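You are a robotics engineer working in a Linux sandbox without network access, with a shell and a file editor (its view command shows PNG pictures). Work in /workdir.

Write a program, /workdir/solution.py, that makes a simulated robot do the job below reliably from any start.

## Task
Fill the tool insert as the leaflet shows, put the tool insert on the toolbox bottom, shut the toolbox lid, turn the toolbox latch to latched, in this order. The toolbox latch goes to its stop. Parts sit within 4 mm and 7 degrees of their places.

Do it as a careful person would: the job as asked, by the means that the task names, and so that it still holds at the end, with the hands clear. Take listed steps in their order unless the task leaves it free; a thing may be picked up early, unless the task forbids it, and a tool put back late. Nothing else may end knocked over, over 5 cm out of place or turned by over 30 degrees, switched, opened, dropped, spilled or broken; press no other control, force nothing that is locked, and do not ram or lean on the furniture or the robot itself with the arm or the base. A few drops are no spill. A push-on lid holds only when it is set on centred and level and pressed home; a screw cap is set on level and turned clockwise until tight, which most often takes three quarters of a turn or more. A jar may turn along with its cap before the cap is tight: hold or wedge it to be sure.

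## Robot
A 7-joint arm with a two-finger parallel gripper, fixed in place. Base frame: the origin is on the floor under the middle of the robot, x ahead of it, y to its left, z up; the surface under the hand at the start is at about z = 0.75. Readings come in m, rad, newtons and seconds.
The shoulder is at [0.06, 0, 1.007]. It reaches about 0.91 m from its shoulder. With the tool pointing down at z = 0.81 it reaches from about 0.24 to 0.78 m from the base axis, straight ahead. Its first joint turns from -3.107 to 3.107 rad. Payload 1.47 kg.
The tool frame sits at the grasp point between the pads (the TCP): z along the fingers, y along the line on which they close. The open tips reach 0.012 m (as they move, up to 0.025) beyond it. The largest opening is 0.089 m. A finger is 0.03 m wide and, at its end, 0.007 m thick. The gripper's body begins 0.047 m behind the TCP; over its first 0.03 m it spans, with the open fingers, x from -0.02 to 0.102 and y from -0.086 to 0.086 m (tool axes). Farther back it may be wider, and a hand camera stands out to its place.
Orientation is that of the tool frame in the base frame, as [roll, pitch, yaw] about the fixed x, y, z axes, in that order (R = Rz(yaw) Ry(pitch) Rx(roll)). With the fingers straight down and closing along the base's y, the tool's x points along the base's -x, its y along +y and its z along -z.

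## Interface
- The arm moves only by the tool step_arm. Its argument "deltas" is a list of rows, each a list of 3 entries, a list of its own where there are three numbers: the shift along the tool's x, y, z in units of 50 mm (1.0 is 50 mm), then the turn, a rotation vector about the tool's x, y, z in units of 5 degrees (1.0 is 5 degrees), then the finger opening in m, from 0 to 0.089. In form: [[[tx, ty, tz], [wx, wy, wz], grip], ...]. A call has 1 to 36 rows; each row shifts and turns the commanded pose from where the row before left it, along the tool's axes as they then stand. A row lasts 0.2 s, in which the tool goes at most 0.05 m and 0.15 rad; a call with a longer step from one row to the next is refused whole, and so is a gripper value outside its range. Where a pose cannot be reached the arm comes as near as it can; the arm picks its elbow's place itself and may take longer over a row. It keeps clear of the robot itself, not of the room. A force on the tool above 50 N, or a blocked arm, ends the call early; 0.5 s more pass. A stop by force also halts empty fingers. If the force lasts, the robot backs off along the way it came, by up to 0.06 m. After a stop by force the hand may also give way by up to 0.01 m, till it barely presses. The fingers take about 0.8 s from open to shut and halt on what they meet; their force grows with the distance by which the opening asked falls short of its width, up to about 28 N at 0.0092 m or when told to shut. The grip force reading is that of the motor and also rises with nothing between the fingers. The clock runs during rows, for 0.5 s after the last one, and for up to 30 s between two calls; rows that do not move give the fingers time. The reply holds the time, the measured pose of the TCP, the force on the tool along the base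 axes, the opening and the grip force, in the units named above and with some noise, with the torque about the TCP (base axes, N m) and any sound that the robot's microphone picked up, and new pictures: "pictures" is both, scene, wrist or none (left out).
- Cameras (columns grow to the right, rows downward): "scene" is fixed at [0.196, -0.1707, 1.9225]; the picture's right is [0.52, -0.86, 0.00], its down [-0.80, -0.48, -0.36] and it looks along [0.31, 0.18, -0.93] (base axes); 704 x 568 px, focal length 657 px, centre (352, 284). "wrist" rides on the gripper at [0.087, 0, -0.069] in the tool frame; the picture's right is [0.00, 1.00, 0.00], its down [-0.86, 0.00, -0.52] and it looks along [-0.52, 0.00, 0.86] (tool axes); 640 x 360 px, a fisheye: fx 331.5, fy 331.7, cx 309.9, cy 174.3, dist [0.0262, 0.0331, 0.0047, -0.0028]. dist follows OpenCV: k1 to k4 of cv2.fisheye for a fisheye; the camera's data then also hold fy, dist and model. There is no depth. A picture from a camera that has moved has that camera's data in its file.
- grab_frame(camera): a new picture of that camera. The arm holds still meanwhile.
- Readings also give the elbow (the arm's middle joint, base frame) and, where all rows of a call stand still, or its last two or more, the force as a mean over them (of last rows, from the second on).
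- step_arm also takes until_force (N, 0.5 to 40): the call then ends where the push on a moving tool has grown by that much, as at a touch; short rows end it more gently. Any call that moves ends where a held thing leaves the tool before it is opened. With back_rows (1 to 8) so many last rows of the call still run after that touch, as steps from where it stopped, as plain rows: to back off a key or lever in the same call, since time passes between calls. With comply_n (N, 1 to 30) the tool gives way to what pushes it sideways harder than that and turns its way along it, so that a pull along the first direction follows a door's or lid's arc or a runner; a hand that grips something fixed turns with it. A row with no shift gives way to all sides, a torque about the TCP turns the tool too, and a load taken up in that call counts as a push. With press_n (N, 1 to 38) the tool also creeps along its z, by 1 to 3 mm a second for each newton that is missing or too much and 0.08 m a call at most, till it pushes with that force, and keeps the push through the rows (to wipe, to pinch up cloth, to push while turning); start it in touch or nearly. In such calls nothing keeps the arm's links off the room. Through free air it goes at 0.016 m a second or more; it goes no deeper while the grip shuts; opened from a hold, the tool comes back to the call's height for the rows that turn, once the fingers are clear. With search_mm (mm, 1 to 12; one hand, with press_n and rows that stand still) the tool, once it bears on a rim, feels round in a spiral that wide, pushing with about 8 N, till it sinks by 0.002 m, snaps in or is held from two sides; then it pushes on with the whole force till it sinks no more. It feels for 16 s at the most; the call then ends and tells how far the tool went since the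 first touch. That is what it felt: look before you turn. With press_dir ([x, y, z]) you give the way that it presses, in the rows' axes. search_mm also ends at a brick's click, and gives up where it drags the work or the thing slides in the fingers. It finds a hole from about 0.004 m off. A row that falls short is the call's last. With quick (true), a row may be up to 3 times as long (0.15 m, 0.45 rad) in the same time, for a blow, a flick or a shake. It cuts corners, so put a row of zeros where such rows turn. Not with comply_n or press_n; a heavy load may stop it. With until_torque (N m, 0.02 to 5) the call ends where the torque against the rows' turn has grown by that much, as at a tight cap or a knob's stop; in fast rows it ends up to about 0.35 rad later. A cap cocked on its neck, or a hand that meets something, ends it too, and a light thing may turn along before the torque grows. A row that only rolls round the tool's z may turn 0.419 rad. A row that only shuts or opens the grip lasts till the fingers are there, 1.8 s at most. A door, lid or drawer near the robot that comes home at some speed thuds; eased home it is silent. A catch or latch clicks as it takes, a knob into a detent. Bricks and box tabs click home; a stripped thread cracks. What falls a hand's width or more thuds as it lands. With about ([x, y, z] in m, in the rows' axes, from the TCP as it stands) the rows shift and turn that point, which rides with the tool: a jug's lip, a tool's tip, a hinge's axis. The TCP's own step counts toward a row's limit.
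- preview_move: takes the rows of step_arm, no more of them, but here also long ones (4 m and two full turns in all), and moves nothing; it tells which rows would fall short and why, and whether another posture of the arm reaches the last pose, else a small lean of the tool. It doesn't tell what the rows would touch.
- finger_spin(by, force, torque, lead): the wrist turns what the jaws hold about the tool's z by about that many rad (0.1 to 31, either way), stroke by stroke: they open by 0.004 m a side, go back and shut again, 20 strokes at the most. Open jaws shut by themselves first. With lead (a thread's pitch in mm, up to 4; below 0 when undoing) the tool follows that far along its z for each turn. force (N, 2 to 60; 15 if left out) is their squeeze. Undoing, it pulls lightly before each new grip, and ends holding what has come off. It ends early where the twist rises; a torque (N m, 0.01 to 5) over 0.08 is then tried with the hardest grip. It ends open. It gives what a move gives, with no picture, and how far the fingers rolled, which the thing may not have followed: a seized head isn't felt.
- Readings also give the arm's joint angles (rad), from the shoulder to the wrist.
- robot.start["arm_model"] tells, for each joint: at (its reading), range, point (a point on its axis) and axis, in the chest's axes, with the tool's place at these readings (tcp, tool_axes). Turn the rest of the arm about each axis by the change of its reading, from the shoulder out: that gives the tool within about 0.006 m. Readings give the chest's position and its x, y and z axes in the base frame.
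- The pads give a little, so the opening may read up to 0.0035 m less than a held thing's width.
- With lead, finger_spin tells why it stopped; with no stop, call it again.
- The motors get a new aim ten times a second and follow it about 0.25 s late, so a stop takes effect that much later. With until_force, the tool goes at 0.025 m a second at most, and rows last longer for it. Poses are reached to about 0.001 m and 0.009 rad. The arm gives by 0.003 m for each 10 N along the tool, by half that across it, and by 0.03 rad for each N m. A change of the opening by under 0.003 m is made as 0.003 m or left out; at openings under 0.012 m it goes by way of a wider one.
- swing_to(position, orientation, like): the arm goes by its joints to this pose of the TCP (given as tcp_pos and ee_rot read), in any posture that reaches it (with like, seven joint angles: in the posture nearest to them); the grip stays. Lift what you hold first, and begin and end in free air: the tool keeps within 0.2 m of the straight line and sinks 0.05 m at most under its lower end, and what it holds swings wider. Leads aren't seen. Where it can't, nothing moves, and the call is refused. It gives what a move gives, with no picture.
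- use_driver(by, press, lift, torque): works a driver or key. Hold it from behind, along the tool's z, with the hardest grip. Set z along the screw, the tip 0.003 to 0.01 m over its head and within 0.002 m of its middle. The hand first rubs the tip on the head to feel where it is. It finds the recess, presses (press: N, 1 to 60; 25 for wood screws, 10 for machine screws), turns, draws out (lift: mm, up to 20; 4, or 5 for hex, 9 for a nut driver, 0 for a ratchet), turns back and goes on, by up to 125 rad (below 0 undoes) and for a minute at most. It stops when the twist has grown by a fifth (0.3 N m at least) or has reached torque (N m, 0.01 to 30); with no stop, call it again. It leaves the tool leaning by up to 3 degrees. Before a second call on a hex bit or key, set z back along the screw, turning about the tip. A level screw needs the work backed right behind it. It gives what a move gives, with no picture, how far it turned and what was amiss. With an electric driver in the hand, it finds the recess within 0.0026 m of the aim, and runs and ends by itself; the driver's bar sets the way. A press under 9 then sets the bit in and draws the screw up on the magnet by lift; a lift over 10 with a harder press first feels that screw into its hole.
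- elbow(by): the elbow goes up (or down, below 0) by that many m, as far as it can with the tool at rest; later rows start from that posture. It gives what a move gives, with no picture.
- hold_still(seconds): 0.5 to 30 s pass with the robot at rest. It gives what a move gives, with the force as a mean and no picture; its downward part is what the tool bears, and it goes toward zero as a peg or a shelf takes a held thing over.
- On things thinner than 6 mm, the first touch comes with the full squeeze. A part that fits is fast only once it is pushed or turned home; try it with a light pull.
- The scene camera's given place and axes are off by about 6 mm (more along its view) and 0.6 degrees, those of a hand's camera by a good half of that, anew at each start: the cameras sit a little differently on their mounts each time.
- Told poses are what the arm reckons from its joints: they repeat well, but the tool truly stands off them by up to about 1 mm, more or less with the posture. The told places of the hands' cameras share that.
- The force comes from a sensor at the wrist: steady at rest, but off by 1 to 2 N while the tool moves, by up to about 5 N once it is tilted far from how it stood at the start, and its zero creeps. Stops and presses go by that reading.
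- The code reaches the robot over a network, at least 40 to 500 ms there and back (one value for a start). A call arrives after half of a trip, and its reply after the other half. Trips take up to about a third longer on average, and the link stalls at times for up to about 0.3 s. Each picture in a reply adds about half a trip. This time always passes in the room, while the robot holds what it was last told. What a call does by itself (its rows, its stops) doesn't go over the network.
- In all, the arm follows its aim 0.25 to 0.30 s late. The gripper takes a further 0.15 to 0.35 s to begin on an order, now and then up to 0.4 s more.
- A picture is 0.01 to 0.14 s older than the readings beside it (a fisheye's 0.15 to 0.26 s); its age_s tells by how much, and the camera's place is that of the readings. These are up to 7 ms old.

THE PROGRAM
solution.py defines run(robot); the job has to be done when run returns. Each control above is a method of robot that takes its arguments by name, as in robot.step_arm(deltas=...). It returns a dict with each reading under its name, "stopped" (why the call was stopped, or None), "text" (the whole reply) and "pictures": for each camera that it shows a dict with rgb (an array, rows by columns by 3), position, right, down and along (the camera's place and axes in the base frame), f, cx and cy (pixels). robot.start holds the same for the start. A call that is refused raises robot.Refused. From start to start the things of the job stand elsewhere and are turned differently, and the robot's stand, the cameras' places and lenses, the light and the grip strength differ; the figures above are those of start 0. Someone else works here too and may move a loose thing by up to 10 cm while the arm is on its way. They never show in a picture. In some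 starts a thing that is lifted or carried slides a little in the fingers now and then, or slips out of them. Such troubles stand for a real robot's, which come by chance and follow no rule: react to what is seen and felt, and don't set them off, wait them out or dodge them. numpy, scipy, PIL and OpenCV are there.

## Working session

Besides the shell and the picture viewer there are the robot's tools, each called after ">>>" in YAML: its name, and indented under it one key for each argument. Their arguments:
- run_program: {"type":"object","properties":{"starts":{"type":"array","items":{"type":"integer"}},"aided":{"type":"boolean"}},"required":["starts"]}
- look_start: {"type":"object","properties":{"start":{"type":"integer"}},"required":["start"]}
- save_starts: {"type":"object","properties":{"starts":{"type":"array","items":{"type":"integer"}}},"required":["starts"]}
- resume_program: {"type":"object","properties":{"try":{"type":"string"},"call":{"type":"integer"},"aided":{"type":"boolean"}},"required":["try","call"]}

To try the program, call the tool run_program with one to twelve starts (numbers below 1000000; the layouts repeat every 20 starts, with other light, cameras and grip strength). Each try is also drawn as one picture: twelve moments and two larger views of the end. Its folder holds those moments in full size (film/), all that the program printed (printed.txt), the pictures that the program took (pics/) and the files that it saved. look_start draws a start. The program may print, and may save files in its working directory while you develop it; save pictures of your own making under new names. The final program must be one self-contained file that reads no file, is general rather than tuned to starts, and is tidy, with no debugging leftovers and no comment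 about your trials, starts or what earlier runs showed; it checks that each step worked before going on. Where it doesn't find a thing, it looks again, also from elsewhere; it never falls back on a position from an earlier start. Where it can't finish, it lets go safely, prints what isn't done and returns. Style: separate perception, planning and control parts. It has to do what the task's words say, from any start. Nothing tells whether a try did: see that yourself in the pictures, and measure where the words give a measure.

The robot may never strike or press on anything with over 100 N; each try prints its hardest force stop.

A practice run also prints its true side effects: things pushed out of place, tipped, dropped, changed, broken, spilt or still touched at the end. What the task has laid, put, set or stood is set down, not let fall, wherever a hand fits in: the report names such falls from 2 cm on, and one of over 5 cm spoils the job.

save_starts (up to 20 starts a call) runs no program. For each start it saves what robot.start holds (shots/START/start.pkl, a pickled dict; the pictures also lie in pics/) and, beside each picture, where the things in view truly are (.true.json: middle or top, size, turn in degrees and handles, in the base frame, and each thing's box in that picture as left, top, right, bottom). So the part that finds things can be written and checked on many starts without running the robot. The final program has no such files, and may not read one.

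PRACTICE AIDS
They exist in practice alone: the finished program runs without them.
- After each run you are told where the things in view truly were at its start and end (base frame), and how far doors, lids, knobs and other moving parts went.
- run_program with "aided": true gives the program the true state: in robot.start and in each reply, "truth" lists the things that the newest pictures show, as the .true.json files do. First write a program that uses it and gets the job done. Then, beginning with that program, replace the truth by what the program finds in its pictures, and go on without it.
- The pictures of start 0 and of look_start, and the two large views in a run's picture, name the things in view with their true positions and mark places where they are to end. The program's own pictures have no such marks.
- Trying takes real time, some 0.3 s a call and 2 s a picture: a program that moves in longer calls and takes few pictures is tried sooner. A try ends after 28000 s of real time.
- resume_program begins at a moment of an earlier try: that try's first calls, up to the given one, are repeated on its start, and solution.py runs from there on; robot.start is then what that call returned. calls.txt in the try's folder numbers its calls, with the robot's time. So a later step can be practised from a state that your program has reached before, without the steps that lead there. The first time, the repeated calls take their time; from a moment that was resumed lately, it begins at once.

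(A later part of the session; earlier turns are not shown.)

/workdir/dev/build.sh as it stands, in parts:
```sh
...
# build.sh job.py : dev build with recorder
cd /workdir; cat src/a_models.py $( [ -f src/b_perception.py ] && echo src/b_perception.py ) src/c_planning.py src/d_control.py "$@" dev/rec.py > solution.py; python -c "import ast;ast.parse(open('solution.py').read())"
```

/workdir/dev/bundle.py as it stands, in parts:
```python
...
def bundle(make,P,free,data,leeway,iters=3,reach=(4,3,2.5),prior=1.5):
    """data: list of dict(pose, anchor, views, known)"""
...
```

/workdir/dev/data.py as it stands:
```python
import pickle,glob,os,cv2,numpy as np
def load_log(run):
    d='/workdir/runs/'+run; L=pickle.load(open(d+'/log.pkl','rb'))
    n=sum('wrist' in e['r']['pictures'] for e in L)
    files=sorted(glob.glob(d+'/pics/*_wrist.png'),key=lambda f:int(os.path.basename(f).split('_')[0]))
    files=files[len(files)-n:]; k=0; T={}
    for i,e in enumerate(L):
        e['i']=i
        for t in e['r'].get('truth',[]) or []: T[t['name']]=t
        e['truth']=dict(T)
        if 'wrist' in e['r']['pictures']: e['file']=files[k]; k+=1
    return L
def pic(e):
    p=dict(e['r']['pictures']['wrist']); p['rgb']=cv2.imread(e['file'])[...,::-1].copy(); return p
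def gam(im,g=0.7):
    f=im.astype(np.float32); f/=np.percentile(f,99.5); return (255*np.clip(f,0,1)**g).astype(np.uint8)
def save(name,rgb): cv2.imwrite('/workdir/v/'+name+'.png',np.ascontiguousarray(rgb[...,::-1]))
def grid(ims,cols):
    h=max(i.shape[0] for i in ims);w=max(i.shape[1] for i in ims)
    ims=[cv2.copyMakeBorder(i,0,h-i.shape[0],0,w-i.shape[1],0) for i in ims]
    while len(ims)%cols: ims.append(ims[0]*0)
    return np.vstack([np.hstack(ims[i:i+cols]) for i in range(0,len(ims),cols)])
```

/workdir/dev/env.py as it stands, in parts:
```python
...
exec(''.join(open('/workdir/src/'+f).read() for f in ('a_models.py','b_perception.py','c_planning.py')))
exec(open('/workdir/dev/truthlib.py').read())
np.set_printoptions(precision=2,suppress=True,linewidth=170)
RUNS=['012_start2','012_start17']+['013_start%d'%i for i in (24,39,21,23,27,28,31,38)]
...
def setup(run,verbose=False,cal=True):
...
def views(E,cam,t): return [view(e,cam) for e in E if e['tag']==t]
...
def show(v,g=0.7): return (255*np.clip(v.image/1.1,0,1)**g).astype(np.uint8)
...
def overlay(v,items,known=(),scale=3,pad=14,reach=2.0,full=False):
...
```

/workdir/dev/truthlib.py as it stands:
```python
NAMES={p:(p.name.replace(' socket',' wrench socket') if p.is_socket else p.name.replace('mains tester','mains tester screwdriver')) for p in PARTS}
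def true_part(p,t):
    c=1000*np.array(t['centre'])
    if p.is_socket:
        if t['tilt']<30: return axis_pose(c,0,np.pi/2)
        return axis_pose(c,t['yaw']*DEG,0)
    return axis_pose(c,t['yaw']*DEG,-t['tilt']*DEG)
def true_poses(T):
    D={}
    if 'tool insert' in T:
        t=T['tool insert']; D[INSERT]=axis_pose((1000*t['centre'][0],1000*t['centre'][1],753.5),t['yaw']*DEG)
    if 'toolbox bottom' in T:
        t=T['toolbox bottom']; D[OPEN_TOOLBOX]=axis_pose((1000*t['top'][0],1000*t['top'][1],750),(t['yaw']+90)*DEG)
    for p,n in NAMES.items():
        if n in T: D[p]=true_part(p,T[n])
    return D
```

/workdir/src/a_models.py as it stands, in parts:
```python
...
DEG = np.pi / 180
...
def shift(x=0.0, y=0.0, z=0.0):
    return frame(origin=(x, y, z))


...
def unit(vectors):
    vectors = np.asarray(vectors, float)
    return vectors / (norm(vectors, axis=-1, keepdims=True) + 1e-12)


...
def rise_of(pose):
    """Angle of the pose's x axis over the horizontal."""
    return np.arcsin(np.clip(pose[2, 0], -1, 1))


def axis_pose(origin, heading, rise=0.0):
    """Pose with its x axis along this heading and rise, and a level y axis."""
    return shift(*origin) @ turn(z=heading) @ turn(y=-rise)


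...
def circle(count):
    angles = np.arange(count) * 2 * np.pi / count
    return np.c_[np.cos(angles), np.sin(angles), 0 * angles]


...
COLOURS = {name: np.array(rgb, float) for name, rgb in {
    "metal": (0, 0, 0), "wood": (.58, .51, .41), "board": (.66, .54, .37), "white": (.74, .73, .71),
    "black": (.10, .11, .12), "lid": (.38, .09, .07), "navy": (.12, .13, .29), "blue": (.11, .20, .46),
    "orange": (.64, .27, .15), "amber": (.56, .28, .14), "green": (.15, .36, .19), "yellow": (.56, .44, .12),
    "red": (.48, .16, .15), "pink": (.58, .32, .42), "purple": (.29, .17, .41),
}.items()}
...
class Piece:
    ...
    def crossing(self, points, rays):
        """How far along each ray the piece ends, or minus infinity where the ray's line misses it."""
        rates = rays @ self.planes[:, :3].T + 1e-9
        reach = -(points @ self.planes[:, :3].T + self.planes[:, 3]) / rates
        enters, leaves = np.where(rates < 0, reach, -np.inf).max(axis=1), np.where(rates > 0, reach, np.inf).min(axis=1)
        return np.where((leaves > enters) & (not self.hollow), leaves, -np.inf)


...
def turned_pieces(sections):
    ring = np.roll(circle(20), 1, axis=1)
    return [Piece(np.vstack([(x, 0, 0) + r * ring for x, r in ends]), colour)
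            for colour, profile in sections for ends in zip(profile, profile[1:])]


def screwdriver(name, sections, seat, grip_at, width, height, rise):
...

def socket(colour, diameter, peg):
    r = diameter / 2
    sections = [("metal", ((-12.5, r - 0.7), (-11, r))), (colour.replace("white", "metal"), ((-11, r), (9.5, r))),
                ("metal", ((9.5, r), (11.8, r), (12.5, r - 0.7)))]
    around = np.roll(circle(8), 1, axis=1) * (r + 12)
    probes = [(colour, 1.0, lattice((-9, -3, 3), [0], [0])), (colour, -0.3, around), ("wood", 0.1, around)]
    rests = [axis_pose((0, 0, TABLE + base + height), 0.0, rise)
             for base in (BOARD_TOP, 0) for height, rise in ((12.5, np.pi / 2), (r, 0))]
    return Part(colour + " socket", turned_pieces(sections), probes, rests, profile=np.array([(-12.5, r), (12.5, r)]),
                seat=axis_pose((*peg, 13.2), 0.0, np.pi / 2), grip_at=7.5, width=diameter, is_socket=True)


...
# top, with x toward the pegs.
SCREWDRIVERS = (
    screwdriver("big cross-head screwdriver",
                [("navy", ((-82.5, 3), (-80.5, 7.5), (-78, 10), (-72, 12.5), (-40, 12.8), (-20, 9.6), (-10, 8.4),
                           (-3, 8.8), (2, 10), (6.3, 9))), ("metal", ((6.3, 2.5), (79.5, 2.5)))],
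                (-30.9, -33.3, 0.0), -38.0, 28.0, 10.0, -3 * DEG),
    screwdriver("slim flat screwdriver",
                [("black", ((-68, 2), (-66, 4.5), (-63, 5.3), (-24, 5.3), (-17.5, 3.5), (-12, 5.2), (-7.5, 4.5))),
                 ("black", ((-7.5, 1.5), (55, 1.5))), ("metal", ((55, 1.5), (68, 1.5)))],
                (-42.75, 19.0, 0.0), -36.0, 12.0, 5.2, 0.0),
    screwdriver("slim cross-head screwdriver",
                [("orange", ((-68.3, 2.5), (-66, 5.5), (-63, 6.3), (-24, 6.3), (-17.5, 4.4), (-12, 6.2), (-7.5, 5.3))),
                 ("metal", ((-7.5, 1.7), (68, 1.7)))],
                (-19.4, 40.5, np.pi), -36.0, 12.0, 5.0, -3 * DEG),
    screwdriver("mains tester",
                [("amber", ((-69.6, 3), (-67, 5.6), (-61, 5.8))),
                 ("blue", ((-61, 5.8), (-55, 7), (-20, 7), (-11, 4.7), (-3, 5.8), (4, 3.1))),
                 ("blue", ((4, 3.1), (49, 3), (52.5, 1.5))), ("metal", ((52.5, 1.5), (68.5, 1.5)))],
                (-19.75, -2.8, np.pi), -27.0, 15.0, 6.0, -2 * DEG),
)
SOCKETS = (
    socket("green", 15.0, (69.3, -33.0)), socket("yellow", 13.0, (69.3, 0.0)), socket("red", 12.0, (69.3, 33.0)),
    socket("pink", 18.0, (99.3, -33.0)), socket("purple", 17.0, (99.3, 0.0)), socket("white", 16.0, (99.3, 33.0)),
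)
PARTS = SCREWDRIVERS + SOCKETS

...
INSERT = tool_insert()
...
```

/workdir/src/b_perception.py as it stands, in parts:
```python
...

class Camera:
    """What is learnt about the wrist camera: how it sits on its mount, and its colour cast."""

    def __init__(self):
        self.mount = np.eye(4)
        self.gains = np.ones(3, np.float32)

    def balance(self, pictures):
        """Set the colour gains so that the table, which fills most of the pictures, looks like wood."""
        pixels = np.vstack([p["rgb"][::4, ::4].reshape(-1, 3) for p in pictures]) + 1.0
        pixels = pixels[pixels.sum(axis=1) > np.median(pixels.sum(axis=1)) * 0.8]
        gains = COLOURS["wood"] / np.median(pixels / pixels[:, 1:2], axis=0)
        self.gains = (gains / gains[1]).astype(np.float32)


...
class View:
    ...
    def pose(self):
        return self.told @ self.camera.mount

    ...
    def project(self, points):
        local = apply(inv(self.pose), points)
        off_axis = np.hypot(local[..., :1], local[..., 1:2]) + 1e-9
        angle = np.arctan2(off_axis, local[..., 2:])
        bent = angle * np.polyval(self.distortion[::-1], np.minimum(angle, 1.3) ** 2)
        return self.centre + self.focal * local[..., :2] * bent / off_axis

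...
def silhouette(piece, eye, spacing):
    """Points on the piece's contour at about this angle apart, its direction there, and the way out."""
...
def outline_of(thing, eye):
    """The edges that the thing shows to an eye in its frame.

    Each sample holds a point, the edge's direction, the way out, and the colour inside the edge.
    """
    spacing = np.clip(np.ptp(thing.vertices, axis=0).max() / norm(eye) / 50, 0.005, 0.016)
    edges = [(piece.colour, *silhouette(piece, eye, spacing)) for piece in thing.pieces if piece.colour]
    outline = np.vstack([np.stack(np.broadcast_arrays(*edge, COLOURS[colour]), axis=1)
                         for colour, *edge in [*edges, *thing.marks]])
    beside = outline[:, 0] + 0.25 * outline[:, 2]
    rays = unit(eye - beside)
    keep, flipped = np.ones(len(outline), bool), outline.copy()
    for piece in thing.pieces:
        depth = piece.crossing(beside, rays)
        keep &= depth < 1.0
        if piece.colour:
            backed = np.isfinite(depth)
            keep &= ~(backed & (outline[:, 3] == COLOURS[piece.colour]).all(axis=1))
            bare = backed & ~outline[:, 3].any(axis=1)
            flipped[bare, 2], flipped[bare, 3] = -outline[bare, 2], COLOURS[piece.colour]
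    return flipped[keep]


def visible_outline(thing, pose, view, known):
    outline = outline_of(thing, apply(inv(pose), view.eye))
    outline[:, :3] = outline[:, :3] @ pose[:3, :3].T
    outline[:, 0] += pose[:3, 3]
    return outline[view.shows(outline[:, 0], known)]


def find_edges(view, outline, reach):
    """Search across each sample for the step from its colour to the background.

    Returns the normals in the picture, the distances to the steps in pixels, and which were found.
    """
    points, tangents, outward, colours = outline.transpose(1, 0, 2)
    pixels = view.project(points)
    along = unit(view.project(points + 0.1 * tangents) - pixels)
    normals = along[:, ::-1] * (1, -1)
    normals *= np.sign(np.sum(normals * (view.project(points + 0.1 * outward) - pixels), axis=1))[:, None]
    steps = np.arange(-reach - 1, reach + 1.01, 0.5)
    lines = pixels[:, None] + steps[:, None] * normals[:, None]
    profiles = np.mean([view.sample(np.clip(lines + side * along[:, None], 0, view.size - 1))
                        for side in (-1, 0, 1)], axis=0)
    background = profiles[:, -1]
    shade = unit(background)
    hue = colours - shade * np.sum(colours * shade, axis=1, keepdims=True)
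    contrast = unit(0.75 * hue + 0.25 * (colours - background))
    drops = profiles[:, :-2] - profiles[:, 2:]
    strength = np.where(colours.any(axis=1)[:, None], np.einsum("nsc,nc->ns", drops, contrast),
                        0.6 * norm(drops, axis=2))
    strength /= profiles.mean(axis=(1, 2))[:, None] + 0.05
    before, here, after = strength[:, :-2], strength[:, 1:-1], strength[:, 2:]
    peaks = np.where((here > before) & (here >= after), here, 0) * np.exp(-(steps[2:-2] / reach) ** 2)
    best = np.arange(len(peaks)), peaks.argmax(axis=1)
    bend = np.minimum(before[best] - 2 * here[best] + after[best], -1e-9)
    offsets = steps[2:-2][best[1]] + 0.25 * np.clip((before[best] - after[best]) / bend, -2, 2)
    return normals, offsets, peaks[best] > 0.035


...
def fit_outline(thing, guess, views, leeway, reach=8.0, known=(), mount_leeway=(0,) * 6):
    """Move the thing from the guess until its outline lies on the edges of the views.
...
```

View /workdir/v/a.png

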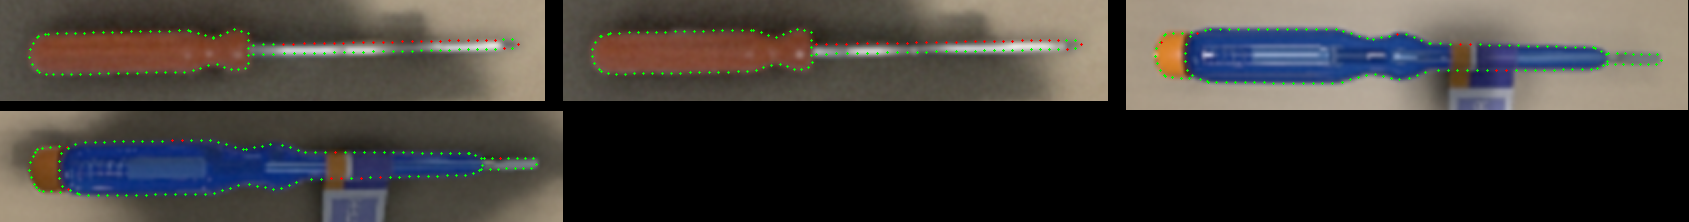

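```bash
cd /workdir && python - <<'E'
s=open('src/a_models.py').read()
i=s.index('SCREWDRIVERS = ('); j=s.index('SOCKETS = (')
s=s[:i]+'''SCREWDRIVERS = (
    screwdriver("big cross-head screwdriver",
                [("navy", ((-82, 2.5), (-79.9, 7.4), (-77.5, 10.2), (-71.3, 12.7), (-39.7, 13.2), (-19.7, 10.6),
                           (-10, 8.7), (-3, 9.1), (2.5, 10.7), (6.5, 9.8))),
                 ("metal", ((6.5, 2.4), (79.3, 2.2)))],
                (-30.9, -33.3, 0.0), -38.0, 28.0, 10.3, -3 * DEG),
    screwdriver("slim flat screwdriver",
                [("black", ((-68, 2.4), (-66.2, 4.7), (-63.2, 5.6), (-24.1, 5.5), (-17.7, 3.3), (-11.9, 5.4),
                            (-8.3, 4.5))),
                 ("black", ((-8.3, 1.4), (54.7, 1.4))), ("metal", ((54.7, 1.7), (67.4, 2.0)))],
                (-42.75, 19.0, 0.0), -36.0, 12.0, 5.4, 0.0),
    screwdriver("slim cross-head screwdriver",
                [("orange", ((-67.8, 2.8), (-65.8, 4.9), (-62.9, 5.7), (-24.1, 5.6), (-17.5, 3.4), (-11.9, 5.6),
                             (-8.1, 4.6))),
                 ("metal", ((-8.1, 1.4), (68, 1.3)))],
                (-19.4, 40.5, np.pi), -36.0, 12.0, 5.3, -2.9 * DEG),
    screwdriver("mains tester",
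                [("amber", ((-68.9, 2.8), (-66.8, 5.8), (-59.7, 6.1))),
                 ("blue", ((-59.7, 5.6), (-54.8, 7.1), (-20.1, 7.1), (-10.9, 4.5), (-2.4, 6.1), (4.3, 3.6),
                           (49.3, 3), (52.4, 1.5))),
                 ("metal", ((52.4, 1.5), (68.4, 1.3)))],
                (-19.75, -2.8, np.pi), -27.0, 15.0, 6.5, -2.1 * DEG),
)
'''+s[j:]
open('src/a_models.py','w').write(s)
E
cd dev && cat > t7.py <<'E'
from env import *
ims=[]
for r in RUNS:
    E,cam,T=setup(r); V=views(E,cam,'board'); D=true_poses(V[0].e['truth']); known=[(p,D[p]) for p in SOCKETS]; out=[]
    for p in SOCKETS:
        kn=[k for k in known if k[0] is not p]
        f=fit_outline(p,D[p],V,(1,3,3,0,0,0) if rise_of(D[p])>1 else (3,3,1,0,0,.2),6,kn)
        out.append('%s %s %s|'%(p.name[:3],(f.pose-D[p])[:3,3].round(1),(np.array(f.support)*10).astype(int)))
        if r in RUNS[3:5]:
            ims+=[overlay(v,[(p,f.pose)],kn,scale=4,pad=6)[:230,:230] for v in V[::len(V)-1]]
    print(r[4:],*out)
save('a',grid(ims,8))
E
python t7.py
```

```text
start2 gre [-0.4 -0.3  0.1] [8 7 6 6]| yel [-1.  -0.1  1. ] [5 8 7 7]| red [-0.5  0.1  0.9] [5 8 8 7]| pin [-0.7  0.1 -0.2] [7 6 6 6]| pur [ 0.5 -0.9 -2. ] [1 2 2 3]| whi [-1.1 -0.2  1.2] [8 8 9 7]|
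start17 gre [ 0.1  0.5 -0.7] [7 7 6 4]| yel [-0.9  1.4  0.9] [7 8 7 6]| red [0.2 1.3 0.9] [7 7 7 9]| pin [-0.4  1.   1.4] [6 6 7 7]| pur [-0.3  1.6  0.4] [8 8 8 5]| whi [0.1 1.  1.6] [8 9 8 8]|
start24 gre [ 0.1 -2.1  0.1] [8 7 6 7]| yel [ 0.4 -1.   1.4] [8 7 9 8]| red [ 0.8 -1.2  1.6] [8 4 7 8]| pin [ 0.3 -1.9  1.7] [7 8 9 8]| pur [ 0.6 -1.3  1.6] [7 7 8 9]| whi [ 0.8 -1.9  0.5] [9 5 8 9]|
start39 gre [-0.2  1.5  1.7] [8 6 7 9]| yel [-1.   1.3  0.8] [6 7 2 3]| red [-0.5  1.1  2.2] [7 7 8 7]| pin [-1.4 -0.1  0.3] [3 3 2 1]| pur [-0.6  1.6  0.4] [7 8 8 5]| whi [ 0.2 -1.3  1. ] [5 0 0 0]|
start21 gre [ 0.6 -1.2  0.3] [8 8 5 7]| yel [ 1.  -1.2  1.9] [6 5 8 7]| red [ 0.9 -1.   2.3] [7 8 8 8]| pin [ 0.8 -0.8  2.6] [7 8 8 7]| pur [ 0.9 -0.2 -1.7] [8 4 5 6]| whi [ 0.3 -0.9  0.7] [7 7 4 7]|
start23 gre [ 1.  -0.2 -0.6] [6 7 5 7]| yel [1. 0. 1.] [6 9 9 9]| red [ 1.3 -0.4  0.7] [7 5 6 7]| pin [ 0.9 -0.2  1.4] [7 8 7 8]| pur [ 1.2 -0.  -0.7] [6 7 6 7]| whi [ 0.9 -0.3  1.4] [7 9 9 6]|
start27 gre [ 0.9 -0.4  0.8] [8 8 9 8]| yel [ 0.4  0.8 -1.1] [7 6 7 4]| red [1.1 0.1 1.1] [8 7 8 9]| pin [0.6 0.3 0.2] [6 7 7 6]| pur [1.4 0.4 0.1] [8 7 7 6]| whi [-0.1  0.   1. ] [6 7 7 7]|
start28 gre [ 0.1 -0.6 -0.8] [7 5 7 6]| yel [ 0.7 -0.6  0.5] [5 6 8 8]| red [ 1.1 -0.6  1.8] [8 6 9 7]| pin [ 0.4 -0.5 -1. ] [6 7 5 6]| pur [ 0.6 -0.5  0.5] [5 8 8 7]| whi [ 0.6 -1.1  1.3] [7 9 9 6]|
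start31 gre [ 0.1 -1.5  0.8] [7 7 7 8]| yel [ 0.  -1.1  1.2] [8 7 5 7]| red [ 0.  -1.2  1. ] [7 5 7 8]| pin [-0.2 -1.3  1.4] [6 8 6 8]| pur [ 0.3 -1.1  0.2] [8 7 8 8]| whi [-0.3 -1.6  0.8] [7 9 7 8]|
start38 gre [-0.4  0.2  0.4] [9 7 8 8]| yel [-1.8  0.1  0.4] [6 7 7 7]| red [-0.5 -0.4 -0. ] [7 6 7 7]| pin [-1.7  0.4 -1.6] [6 6 0 0]| pur [-1.4 -0.1 -0.2] [8 8 7 6]| whi [-0.6 -0.1  0.9] [8 8 8 7]|
```

View /workdir/v/a.png

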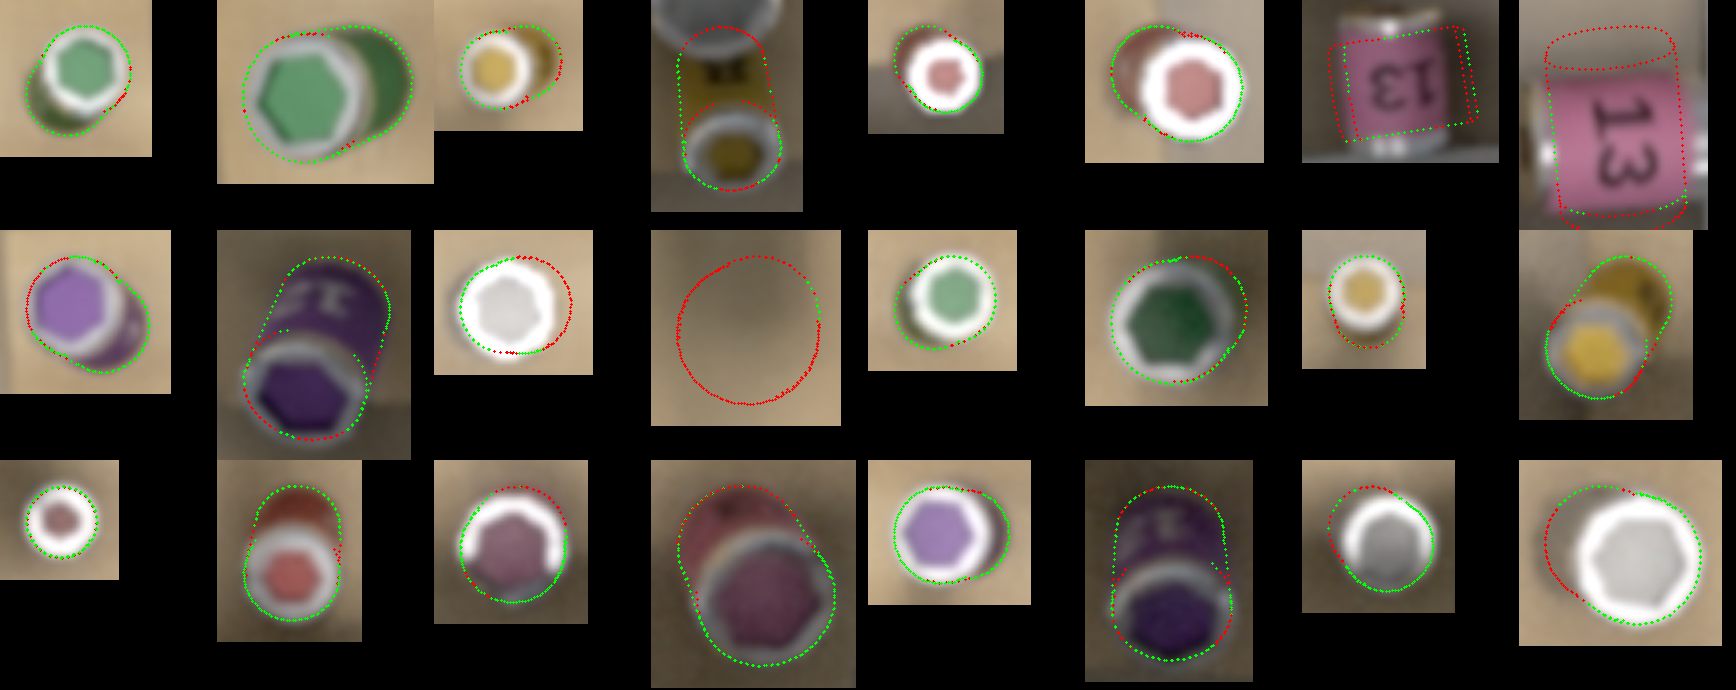

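```bash
cd /workdir && python - <<'E'
s=open('src/a_models.py').read()
i=s.index('def socket('); j=s.index('    around = np.roll')
s=s[:i]+'''def socket(colour, size, peg, P=dict(dr=0.0, lo=-11.0, hi=9.5, hexr=0.0, face=0.8, top=12.5)):
    diameter = size + 5.0
    r, sleeve = diameter / 2, colour.replace("white", "metal")
    sections = [(None, ((-12.5, r - 1), (P['lo'], r - 0.4))), (sleeve, ((P['lo'], r + P['dr']), (P['hi'], r + P['dr']))),
                (None, ((P['hi'], r - 0.3), (P['top'], r - 1)))]
    ring, axis = np.roll(circle(36), 1, axis=1), np.array([1.0, 0, 0])
    marks = [(sleeve, P['hi'] * axis + (r + P['dr']) * ring, np.cross(axis, ring), axis),
             (sleeve, P['top'] * axis + (0.525 * size + P['hexr']) * ring, np.cross(axis, ring), ring),
             ("metal", P['top'] * axis + (r - P['face']) * ring, np.cross(axis, ring), ring)]
'''+s[j:]
s=s.replace('turned_pieces(sections), probes, rests, profile=np.array([(-12.5, r), (12.5, r)]),','turned_pieces(sections), probes, rests, marks,\n                profile=np.array([(-12.5, r), (12.5, r)]),')
for c,d in (('green',15),('yellow',13),('red',12),('pink',18),('purple',17),('white',16)): s=s.replace('socket("%s", %d.0,'%(c,d),'socket("%s", %d,'%(c,d-5))
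s=s.replace("np.clip(np.ptp","np.clip(np.ptp")
open('src/a_models.py','w').write(s)
s=open('src/b_perception.py').read()
s=s.replace("/ norm(eye) / 50, 0.005, 0.016)","/ norm(eye) / 30, 0.006, 0.016)")
open('src/b_perception.py','w').write(s)
s=open('dev/truthlib.py').read()
s=s.replace("return axis_pose(c,t['yaw']*DEG,0)","return axis_pose(c,(t['yaw']+90)*DEG,0)")
open('dev/truthlib.py','w').write(s)
E
cd dev && cat > b3.py <<'E'
from bundle import *
import io,contextlib
S=[setup(r) for r in RUNS]
for part in SOCKETS:
    make=lambda P:socket(part.name.split()[0],part.width-5,(0,0),P); data=[]
    for E,cam,T in S:
        V=views(E,cam,'board'); D=true_poses(V[0].e['truth']); A=D[part]@shift(0.5); kn=[(p,D[p]) for p in SOCKETS if p is not part]
        if rise_of(A)<1 or norm(true_poses(V[-1].e['truth'])[part]-D[part])>2: continue
        data.append(dict(anchor=A,pose=fit_outline(part,A,V,(.1,2,2,0,0,0),6,kn).pose,views=V,known=kn))
    P=socket.__defaults__[0]
    with contextlib.redirect_stdout(io.StringIO()) as o: P=bundle(make,P,list(P),data,(.05,1,1,0,0,0),2,(3,2),1.0)
    print(part.name,[l[:14] for l in o.getvalue().split('\n')],P)
E
python b3.py; python t7.py
```

```text
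green socket ['0 support 0.51', '1 support 0.56', ''] {'dr': -0.26, 'lo': -10.54, 'hi': 8.4, 'hexr': 0.64, 'face': 0.86, 'top': 12.0}
yellow socket ['0 support 0.47', '1 support 0.51', ''] {'dr': -0.2, 'lo': -10.65, 'hi': 9.17, 'hexr': 0.12, 'face': 0.59, 'top': 12.19}
red socket ['0 support 0.40', '1 support 0.48', ''] {'dr': -0.03, 'lo': -10.63, 'hi': 8.62, 'hexr': 0.05, 'face': 0.31, 'top': 12.73}
pink socket ['0 support 0.51', '1 support 0.55', ''] {'dr': 0.29, 'lo': -10.89, 'hi': 10.77, 'hexr': -0.07, 'face': 0.52, 'top': 13.24}
purple socket ['0 support 0.53', '1 support 0.53', ''] {'dr': -0.07, 'lo': -10.82, 'hi': 8.78, 'hexr': -0.1, 'face': 0.8, 'top': 12.29}
white socket ['0 support 0.72', '1 support 0.79', ''] {'dr': 0.25, 'lo': -10.12, 'hi': 10.85, 'hexr': 0.0, 'face': 0.42, 'top': 13.3}
start2 gre [-0.6 -0.1 -1.1] [6 4 6 4]| yel [-0.6  0.1 -1.7] [5 6 5 4]| red [-0.2  0.2 -2.5] [3 4 5 5]| pin [-0.8  0.5 -0.1] [3 5 1 5]| pur [-0.2  0.3  1.1] [6 4 6 5]| whi [-1.3 -0.1  1.6] [8 8 8 7]|
start17 gre [-0.1  1.3 -1.2] [5 4 5 5]| yel [ 0.1  1.  -0.3] [3 4 4 4]| red [ 0.   1.  -1.9] [3 3 5 6]| pin [-0.6  1.2  1.7] [5 4 4 6]| pur [-0.2  1.1 -0.9] [6 5 4 5]| whi [-0.3  0.9  1.9] [8 9 8 8]|
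start24 gre [ 0.3 -1.8  1.1] [5 5 7 6]| yel [ 0.3 -1.   1.8] [4 5 7 6]| red [ 0.6 -1.4 -1.2] [4 2 6 5]| pin [ 0.1 -1.8  2.5] [5 6 5 6]| pur [ 0.7 -1.3  2.4] [5 7 7 7]| whi [ 0.6 -1.9  1.4] [9 6 8 8]|
start39 gre [-0.2  1.5 -1.5] [4 4 6 6]| yel [-0.7  1.  -0.5] [5 5 2 4]| red [-0.3  1.3 -1. ] [3 4 5 4]| pin [0.5 1.2 1.9] [8 8 8 7]| pur [-0.8  1.5 -1.2] [7 5 6 6]| whi [-0.3  1.   0.1] [8 0 0 0]|
start21 gre [ 0.6 -0.8  0.1] [3 3 5 2]| yel [ 0.5 -1.2 -1. ] [3 2 4 4]| red [ 0.6 -0.3  0.1] [2 3 4 3]| pin [ 0.6 -0.7  3.1] [5 6 6 7]| pur [ 0.7 -2.2  1.2] [5 4 5 5]| whi [ 0.  -0.8  1.8] [7 7 5 7]|
start23 gre [ 1.  -0.3  1.3] [2 7 5 5]| yel [ 1.1 -0.1  2.1] [5 8 7 8]| red [ 0.5 -0.9 -0.5] [4 2 4 5]| pin [ 0.9 -0.2  2.5] [6 6 7 7]| pur [ 1.3 -0.6 -0.8] [5 5 4 5]| whi [ 0.7 -0.3  1.4] [7 8 8 7]|
start27 gre [ 0.7 -0.4 -2.1] [5 4 6 5]| yel [ 0.8  0.8 -0.9] [3 3 5 5]| red [ 0.8  0.3 -2.4] [5 2 4 6]| pin [0.7 0.4 2.2] [5 5 6 5]| pur [0.9 0.1 1.2] [4 3 3 7]| whi [-0.2  0.1  1.5] [6 6 6 7]|
start28 gre [ 0.2 -0.8 -0.4] [4 6 5 5]| yel [ 0.6 -0.7  1.4] [2 6 7 4]| red [ 0.9 -0.8 -1.8] [5 3 5 5]| pin [ 0.6 -1.   2.7] [5 5 5 7]| pur [ 0.4 -0.5 -0.7] [6 6 5 6]| whi [ 0.4 -1.3  1.3] [8 9 7 7]|
start31 gre [ 0.1 -1.6  2.1] [4 6 7 8]| yel [-0.4 -0.7 -0.2] [4 5 5 6]| red [ 0.2 -1.3 -1.9] [3 1 3 5]| pin [-0.4 -1.4  2. ] [5 6 5 5]| pur [-0.  -1.8  1. ] [5 4 4 7]| whi [-0.4 -1.9  1.4] [7 8 5 6]|
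start38 gre [-0.5  0.7 -1.5] [4 4 6 2]| yel [-0.9 -0.5 -0.5] [4 5 4 4]| red [-0.9 -0.8 -1.8] [3 2 3 5]| pin [-1.8  0.3  0.4] [6 6 0 0]| pur [-1.2 -0.5 -0.7] [5 5 3 5]| whi [-1.1 -0.   1.3] [9 7 7 8]|
```

View /workdir/v/a.png

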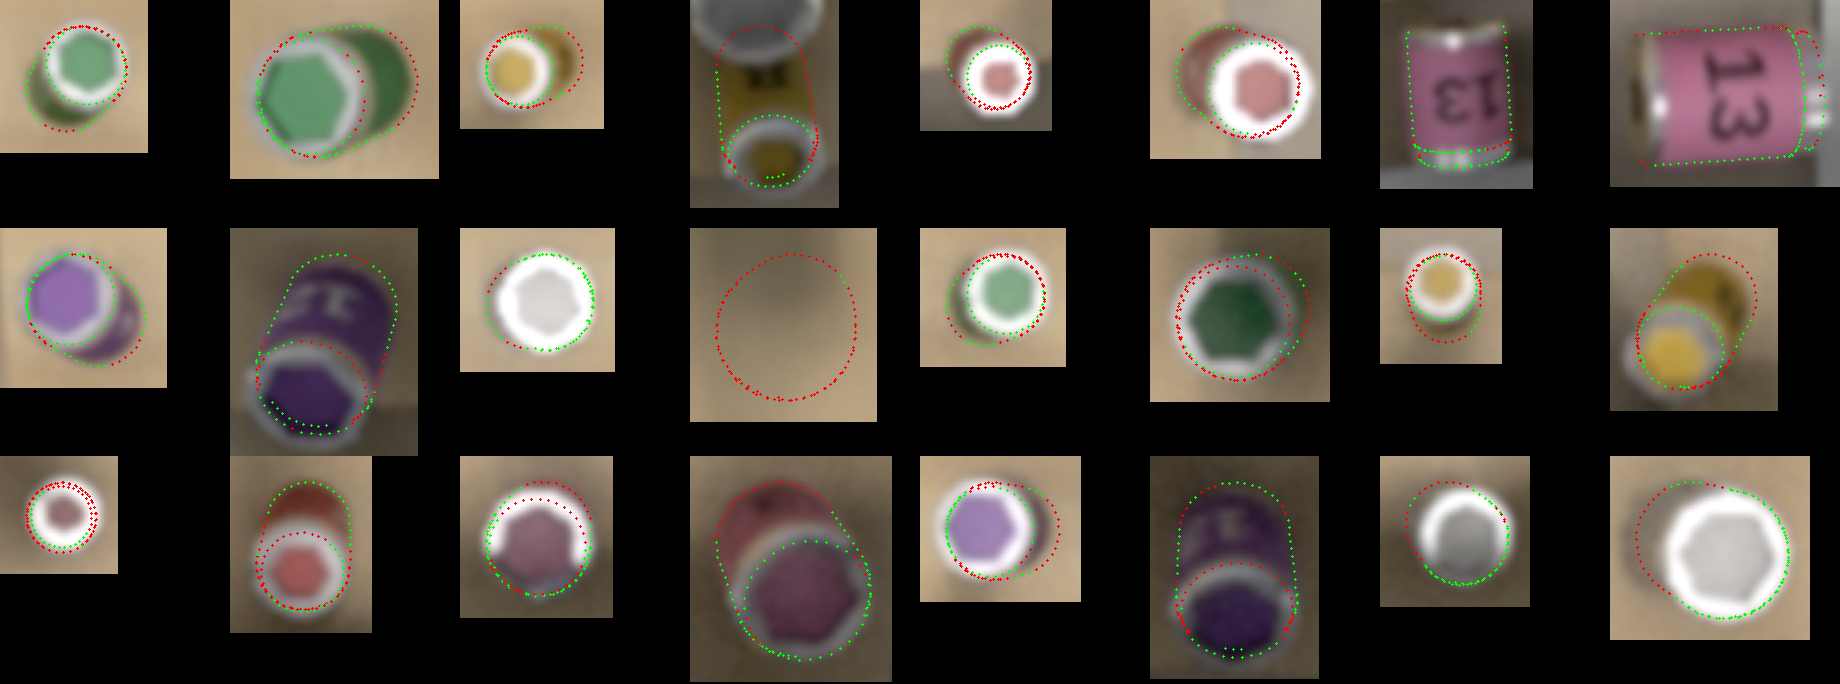

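```bash
cd /workdir && python - <<'E'
s=open('src/b_perception.py').read()
i=s.index('    edges = [(piece.colour'); j=s.index('def visible_outline')
s=s[:i]+'''    edges = [(piece.colour, *silhouette(piece, eye, spacing)) for piece in thing.pieces if piece.colour]
    contours = sum(len(edge[1]) for edge in edges)
    outline = np.vstack([np.stack(np.broadcast_arrays(*edge, COLOURS[colour]), axis=1)
                         for colour, *edge in [*edges, *thing.marks]])
    beside = outline[:, 0] + 0.25 * outline[:, 2]
    rays = unit(eye - beside)
    keep = np.ones(len(outline), bool)
    for piece in thing.pieces:
        depth = piece.crossing(beside, rays)
        keep &= depth < 1.0
        if piece.colour:
            seam = np.isfinite(depth) & (outline[:, 3] == COLOURS[piece.colour]).all(axis=1)
            keep[:contours] &= ~seam[:contours]
    return outline[keep]


'''+s[j:]
open('src/b_perception.py','w').write(s)
s=open('src/a_models.py').read()
s=s.replace("(None, ((P['hi'], r - 0.3), (P['top'], r - 1)))]","(None, ((P['hi'], r - 0.3), (P['hi'] + 1, r + 0.2), (P['top'], r - 0.5)))]")
s=s.replace("lo=-11.0, hi=9.5","lo=-10.6, hi=9.0")
open('src/a_models.py','w').write(s)
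E
cd dev; python b3.py; python t7.py
```

```text
green socket ['0 support 0.71', '1 support 0.82', ''] {'dr': -0.03, 'lo': -10.12, 'hi': 10.11, 'hexr': -0.16, 'face': 0.54, 'top': 13.27}
yellow socket ['0 support 0.63', '1 support 0.80', ''] {'dr': -0.15, 'lo': -10.73, 'hi': 10.9, 'hexr': -0.32, 'face': 0.49, 'top': 13.14}
red socket ['0 support 0.64', '1 support 0.82', ''] {'dr': 0.05, 'lo': -10.24, 'hi': 10.3, 'hexr': -0.28, 'face': 0.36, 'top': 13.48}
pink socket ['0 support 0.49', '1 support 0.54', ''] {'dr': 0.02, 'lo': -11.12, 'hi': 9.8, 'hexr': -0.25, 'face': 0.32, 'top': 12.33}
purple socket ['0 support 0.67', '1 support 0.72', ''] {'dr': 0.05, 'lo': -10.84, 'hi': 9.84, 'hexr': -0.18, 'face': 0.47, 'top': 12.87}
white socket ['0 support 0.65', '1 support 0.73', ''] {'dr': 0.08, 'lo': -10.39, 'hi': 10.12, 'hexr': -0.07, 'face': 0.35, 'top': 13.24}
start2 gre [-0.4 -0.1  1.7] [8 8 7 8]| yel [-0.9  0.   1.6] [7 6 7 7]| red [-0.7  0.1  1.5] [5 7 7 8]| pin [-0.8  0.1 -0.7] [6 5 4 5]| pur [-2.2  0.3  1.1] [4 7 5 4]| whi [-0.8 -0.1  1.5] [7 6 7 7]|
start17 gre [0.1 1.1 1.5] [8 8 7 6]| yel [-0.9  1.1  1.1] [6 5 8 7]| red [-0.1  1.3  1.5] [7 6 8 8]| pin [-0.9  0.9  0. ] [5 5 5 4]| pur [-0.2  1.4  1.2] [8 8 7 5]| whi [-0.2  0.9  1.5] [8 6 7 6]|
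start24 gre [ 0.2 -1.9  1.7] [8 9 7 8]| yel [ 0.2 -0.8  1.3] [6 6 7 6]| red [ 0.8 -1.2  1.7] [8 5 7 8]| pin [ 0.3 -1.3  0.8] [5 5 5 5]| pur [ 0.8 -0.9 -0. ] [7 6 6 7]| whi [ 0.6 -1.8  1. ] [8 7 7 7]|
start39 gre [-0.3  1.4  2. ] [8 7 6 9]| yel [-0.9  1.5 -0.6] [5 5 5 4]| red [-0.7  1.1  2.3] [5 6 6 7]| pin [0.2 1.2 1.9] [8 8 8 8]| pur [-0.7  1.5  0.8] [8 6 7 5]| whi [-0.4  1.   0. ] [6 0 0 0]|
start21 gre [ 0.7 -1.2  1.4] [7 7 5 6]| yel [ 1.  -1.1  2.5] [6 6 6 7]| red [ 0.6 -0.5  0.8] [4 5 3 7]| pin [0.3 0.2 0.5] [4 4 4 3]| pur [ 0.7 -0.6 -1.2] [6 5 6 5]| whi [ 0.1 -1.   1.2] [6 6 5 6]|
start23 gre [ 1.  -0.3  1.2] [4 7 6 8]| yel [1.  0.1 1.6] [8 7 8 8]| red [ 1.3 -0.2  1.1] [8 5 5 8]| pin [ 0.4  0.4 -0. ] [6 3 4 5]| pur [ 1.1 -0.   0.6] [7 7 5 6]| whi [ 0.8 -0.3  1. ] [7 7 7 5]|
start27 gre [ 0.8 -0.2  1.2] [8 8 7 8]| yel [0.5 0.7 0.2] [7 5 8 5]| red [1.1 0.  1.2] [8 7 7 7]| pin [ 0.1 -0.1 -0.6] [5 4 6 5]| pur [1.2 0.3 1.3] [8 7 6 7]| whi [0.2 0.2 1.3] [7 6 7 6]|
start28 gre [ 0.2 -0.6  1.4] [6 7 8 7]| yel [ 0.6 -0.7  1.5] [4 7 8 7]| red [ 1.1 -0.7  1.5] [7 7 6 8]| pin [ 0.4 -0.4 -0.8] [5 6 4 5]| pur [ 0.6 -0.5  1.9] [7 8 7 6]| whi [ 0.4 -1.2  1. ] [7 7 7 7]|
start31 gre [ 0.  -1.6  1.4] [8 8 5 8]| yel [-0.5 -0.4 -0.5] [6 4 7 5]| red [ 0.  -1.1  1.5] [6 4 7 5]| pin [-0.3 -1.2  1.7] [5 5 5 5]| pur [ 0.3 -1.   0.9] [8 7 7 8]| whi [-0.9 -1.7  0.4] [6 5 5 6]|
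start38 gre [-0.5  0.2  1. ] [9 8 7 7]| yel [-1.7 -0.2  1. ] [5 6 8 7]| red [-0.6 -0.2  0.8] [8 5 6 7]| pin [-1.3  0.4 -0.6] [6 5 0 0]| pur [-1.2 -0.2  1.2] [8 8 6 6]| whi [-0.9 -0.1  1. ] [8 6 7 7]|
```

View /workdir/v/a.png

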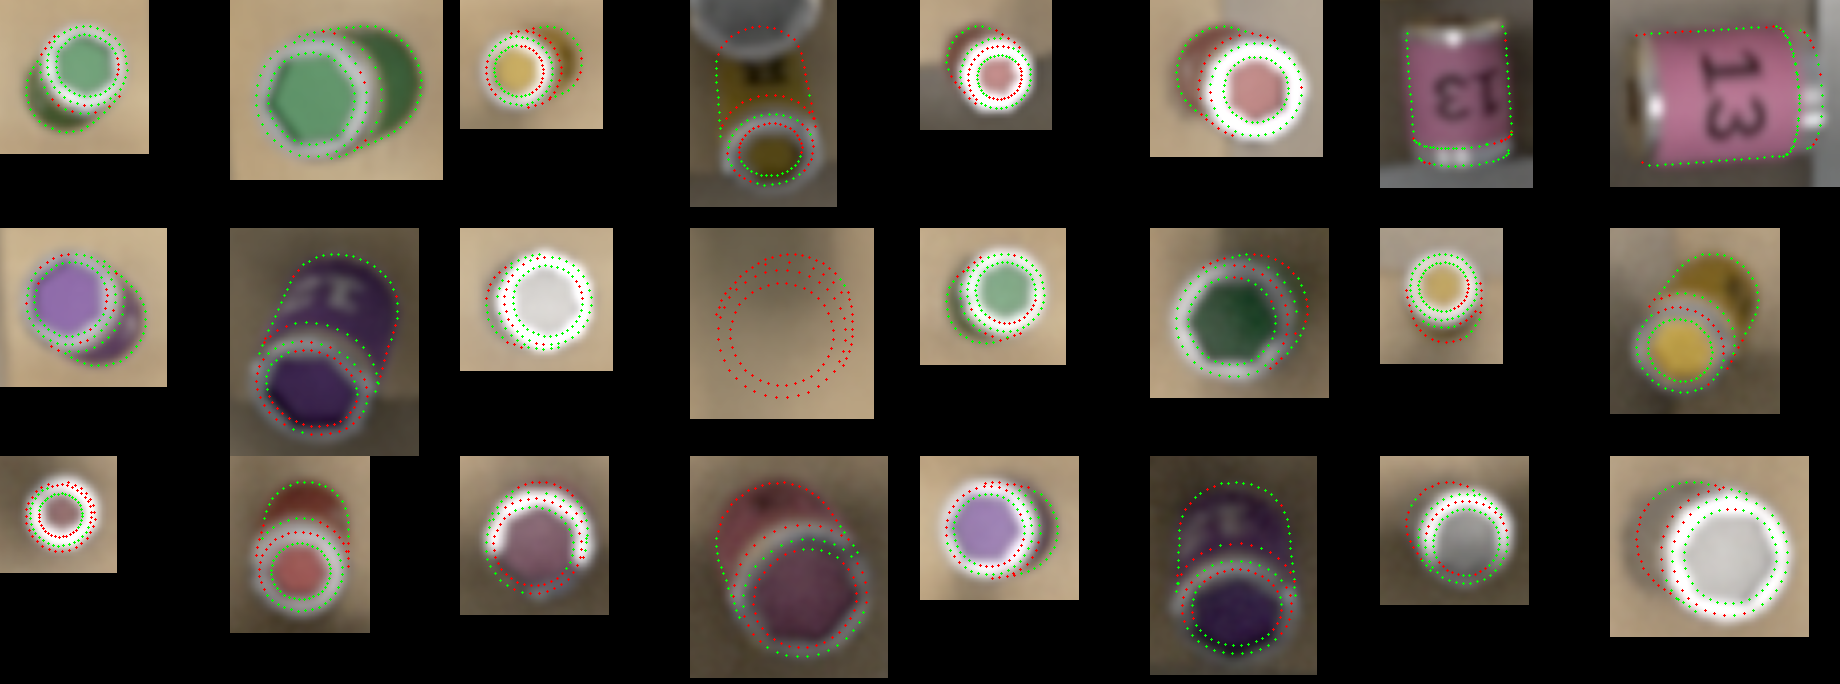

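```bash
cd /workdir && python - <<'E'
s=open('src/a_models.py').read()
s=s.replace("dr=0.0, lo=-10.6, hi=9.0, hexr=0.0, face=0.8, top=12.5","dr=0.0, lo=-10.8, hi=9.7, hexr=-0.2, face=0.45, top=12.7")
open('src/a_models.py','w').write(s)
s=open('src/b_perception.py').read()
s=s.replace('''    shade = unit(background)
''','''    shade = unit(background)
    if MODE[0] in 'BD':
        vivid = np.ptp(colours, axis=1, keepdims=True) > 0.12
        inside = profiles[:, max(0, len(steps) // 2 - 5)]
        colours = np.where(vivid, colours * inside.sum(axis=1, keepdims=True) / (colours.sum(axis=1, keepdims=True) + 1e-6), colours)
''').replace('''contrast = unit(0.75 * hue + 0.25 * (colours - background))''','''contrast = unit(0.75 * hue + (0.25 * (colours - background) if MODE[0] in 'AB' else np.where(np.ptp(colours, axis=1, keepdims=True) > 0.12, 0.0 if MODE[0]=='C' else 0.1, 0.25) * (colours - background)))''')
s=s.replace("class Camera:","MODE=['A']\nclass Camera:")
open('src/b_perception.py','w').write(s)
E
cd dev; cat > t8.py <<'E'
from env import *
for m in 'ABCD':
    MODE[0]=m; R={}
    for r in RUNS:
        E,cam,T=setup(r); V=views(E,cam,'board'); D=true_poses(V[0].e['truth']); known=[(p,D[p]) for p in SOCKETS]
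        for p in SOCKETS:
            if rise_of(D[p])<1 or norm(true_poses(V[-1].e['truth'])[p]-D[p])>2: continue
            kn=[k for k in known if k[0] is not p]
            f=fit_outline(p,D[p]@shift(1,1.5,-1),V,(2,3,3,0,0,0),6,kn)
            for v in V[1:]:
                g=fit_outline(p,f.pose@shift(0,1.5,1),[v],(0,3,3,0,0,0),6,kn); R.setdefault(p.name[:3],[]).append((g.support[0],norm((g.pose-f.pose)[:2,3]),f.pose[2,3]-771))
        for p in SCREWDRIVERS:
            W=views(E,cam,p.name); f=fit_outline(p,D[p],W,(3,3,1,0,.01,.1),6)
            for v in W:
                g=fit_outline(p,f.pose@shift(1.5,1.5),[v],(3,3,0,0,0,.1),6); R.setdefault(p.name[:6],[]).append((g.support[0],norm((g.pose-f.pose)[:2,3]),(f.pose-D[p])[2,3]))
        for v in views(E,cam,'cal'):
            g=fit_outline(INSERT,T[INSERT]@shift(1.5,1.5),[v],(3,3,0,0,0,.1),6); R.setdefault('ins',[]).append((g.support[0],norm((g.pose-T[INSERT])[:2,3]),0))
    print(m,*['%s s%.2f e%.2f z%.1f±%.1f|'%(k,np.mean(np.array(a)[:,0]),np.sqrt(np.mean(np.array(a)[:,1]**2)),np.mean(np.array(a)[:,2]),np.std(np.array(a)[:,2])) for k,a in R.items()])
E
python t8.py
```

```text
A gre s0.80 e0.61 z1.3±0.4| yel s0.77 e0.19 z1.1±0.5| red s0.79 e0.18 z1.5±0.4| pin s0.60 e0.80 z0.8±0.8| whi s0.73 e0.49 z1.2±0.4| big cr s0.90 e0.33 z0.6±0.3| slim f s0.88 e0.37 z0.6±0.3| slim c s0.87 e0.33 z0.5±0.3| mains  s0.93 e0.26 z0.7±0.3| ins s0.91 e0.15 z0.0±0.0| pur s0.76 e0.62 z0.9±0.9|
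B gre s0.81 e0.20 z1.3±0.3| yel s0.81 e0.16 z1.1±0.4| red s0.84 e0.16 z1.4±0.4| pin s0.81 e0.19 z1.4±0.4| whi s0.73 e0.49 z1.2±0.4| big cr s0.90 e0.38 z0.4±0.2| slim f s0.88 e0.36 z0.5±0.4| slim c s0.86 e0.32 z0.5±0.4| mains  s0.94 e0.27 z0.6±0.3| ins s0.93 e0.14 z0.0±0.0| pur s0.83 e0.23 z1.3±0.5|
C gre s0.71 e0.47 z0.9±0.5| yel s0.80 e0.24 z1.1±0.5| red s0.77 e0.17 z1.3±0.5| pin s0.81 e0.19 z1.3±0.4| whi s0.73 e0.49 z1.1±0.4| big cr s0.85 e0.47 z0.5±0.3| slim f s0.88 e0.38 z0.4±0.4| slim c s0.79 e0.40 z0.2±0.3| mains  s0.92 e0.29 z0.5±0.3| ins s0.90 e0.14 z0.0±0.0| pur s0.76 e0.27 z0.6±0.5|
D gre s0.82 e0.19 z1.3±0.3| yel s0.79 e0.17 z1.2±0.4| red s0.81 e0.16 z1.4±0.4| pin s0.82 e0.19 z1.3±0.4| whi s0.73 e0.48 z1.2±0.4| big cr s0.90 e0.39 z0.4±0.2| slim f s0.88 e0.36 z0.5±0.3| slim c s0.86 e0.34 z0.4±0.3| mains  s0.94 e0.27 z0.6±0.3| ins s0.93 e0.14 z0.0±0.0| pur s0.83 e0.22 z1.2±0.5|
```

```bash
cd /workdir && python - <<'E'
s=open('src/b_perception.py').read()
s=s.replace("MODE=['A']\n","")
i=s.index("    background = profiles[:, -1]"); j=s.index("    drops = profiles")
s=s[:i]+'''    inside, background = profiles[:, max(0, len(steps) // 2 - 5)], profiles[:, -1]
    lighting = inside.sum(axis=1, keepdims=True) / (colours.sum(axis=1, keepdims=True) + 1e-6)
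    lit = colours * np.where(np.ptp(colours, axis=1, keepdims=True) > 0.12, lighting, 1.0)
    hue = lit - unit(background) * np.sum(lit * unit(background), axis=1, keepdims=True)
    contrast = unit(0.75 * hue + 0.25 * (lit - background))
'''+s[j:]
open('src/b_perception.py','w').write(s)
E
cd dev; cat > t9.py <<'E'
from env import *
ims=[]
for r,p in ((RUNS[0],SOCKETS[4]),(RUNS[3],SOCKETS[3])):
    E,cam,T=setup(r)
    for v in views(E,cam,'lying')+views(E,cam,'board'):
        u=v.project(T[p][:3,3]).astype(int); im=np.pad(show(v),((50,50),(50,50),(0,0)))[u[1]+10:u[1]+90,u[0]+10:u[0]+90]
        if im.size: ims.append(cv2.resize(im,None,fx=3.3,fy=3.3,interpolation=cv2.INTER_CUBIC))
save('a',grid(ims,7))
E
python t9.py
```

```text
(no output)
```

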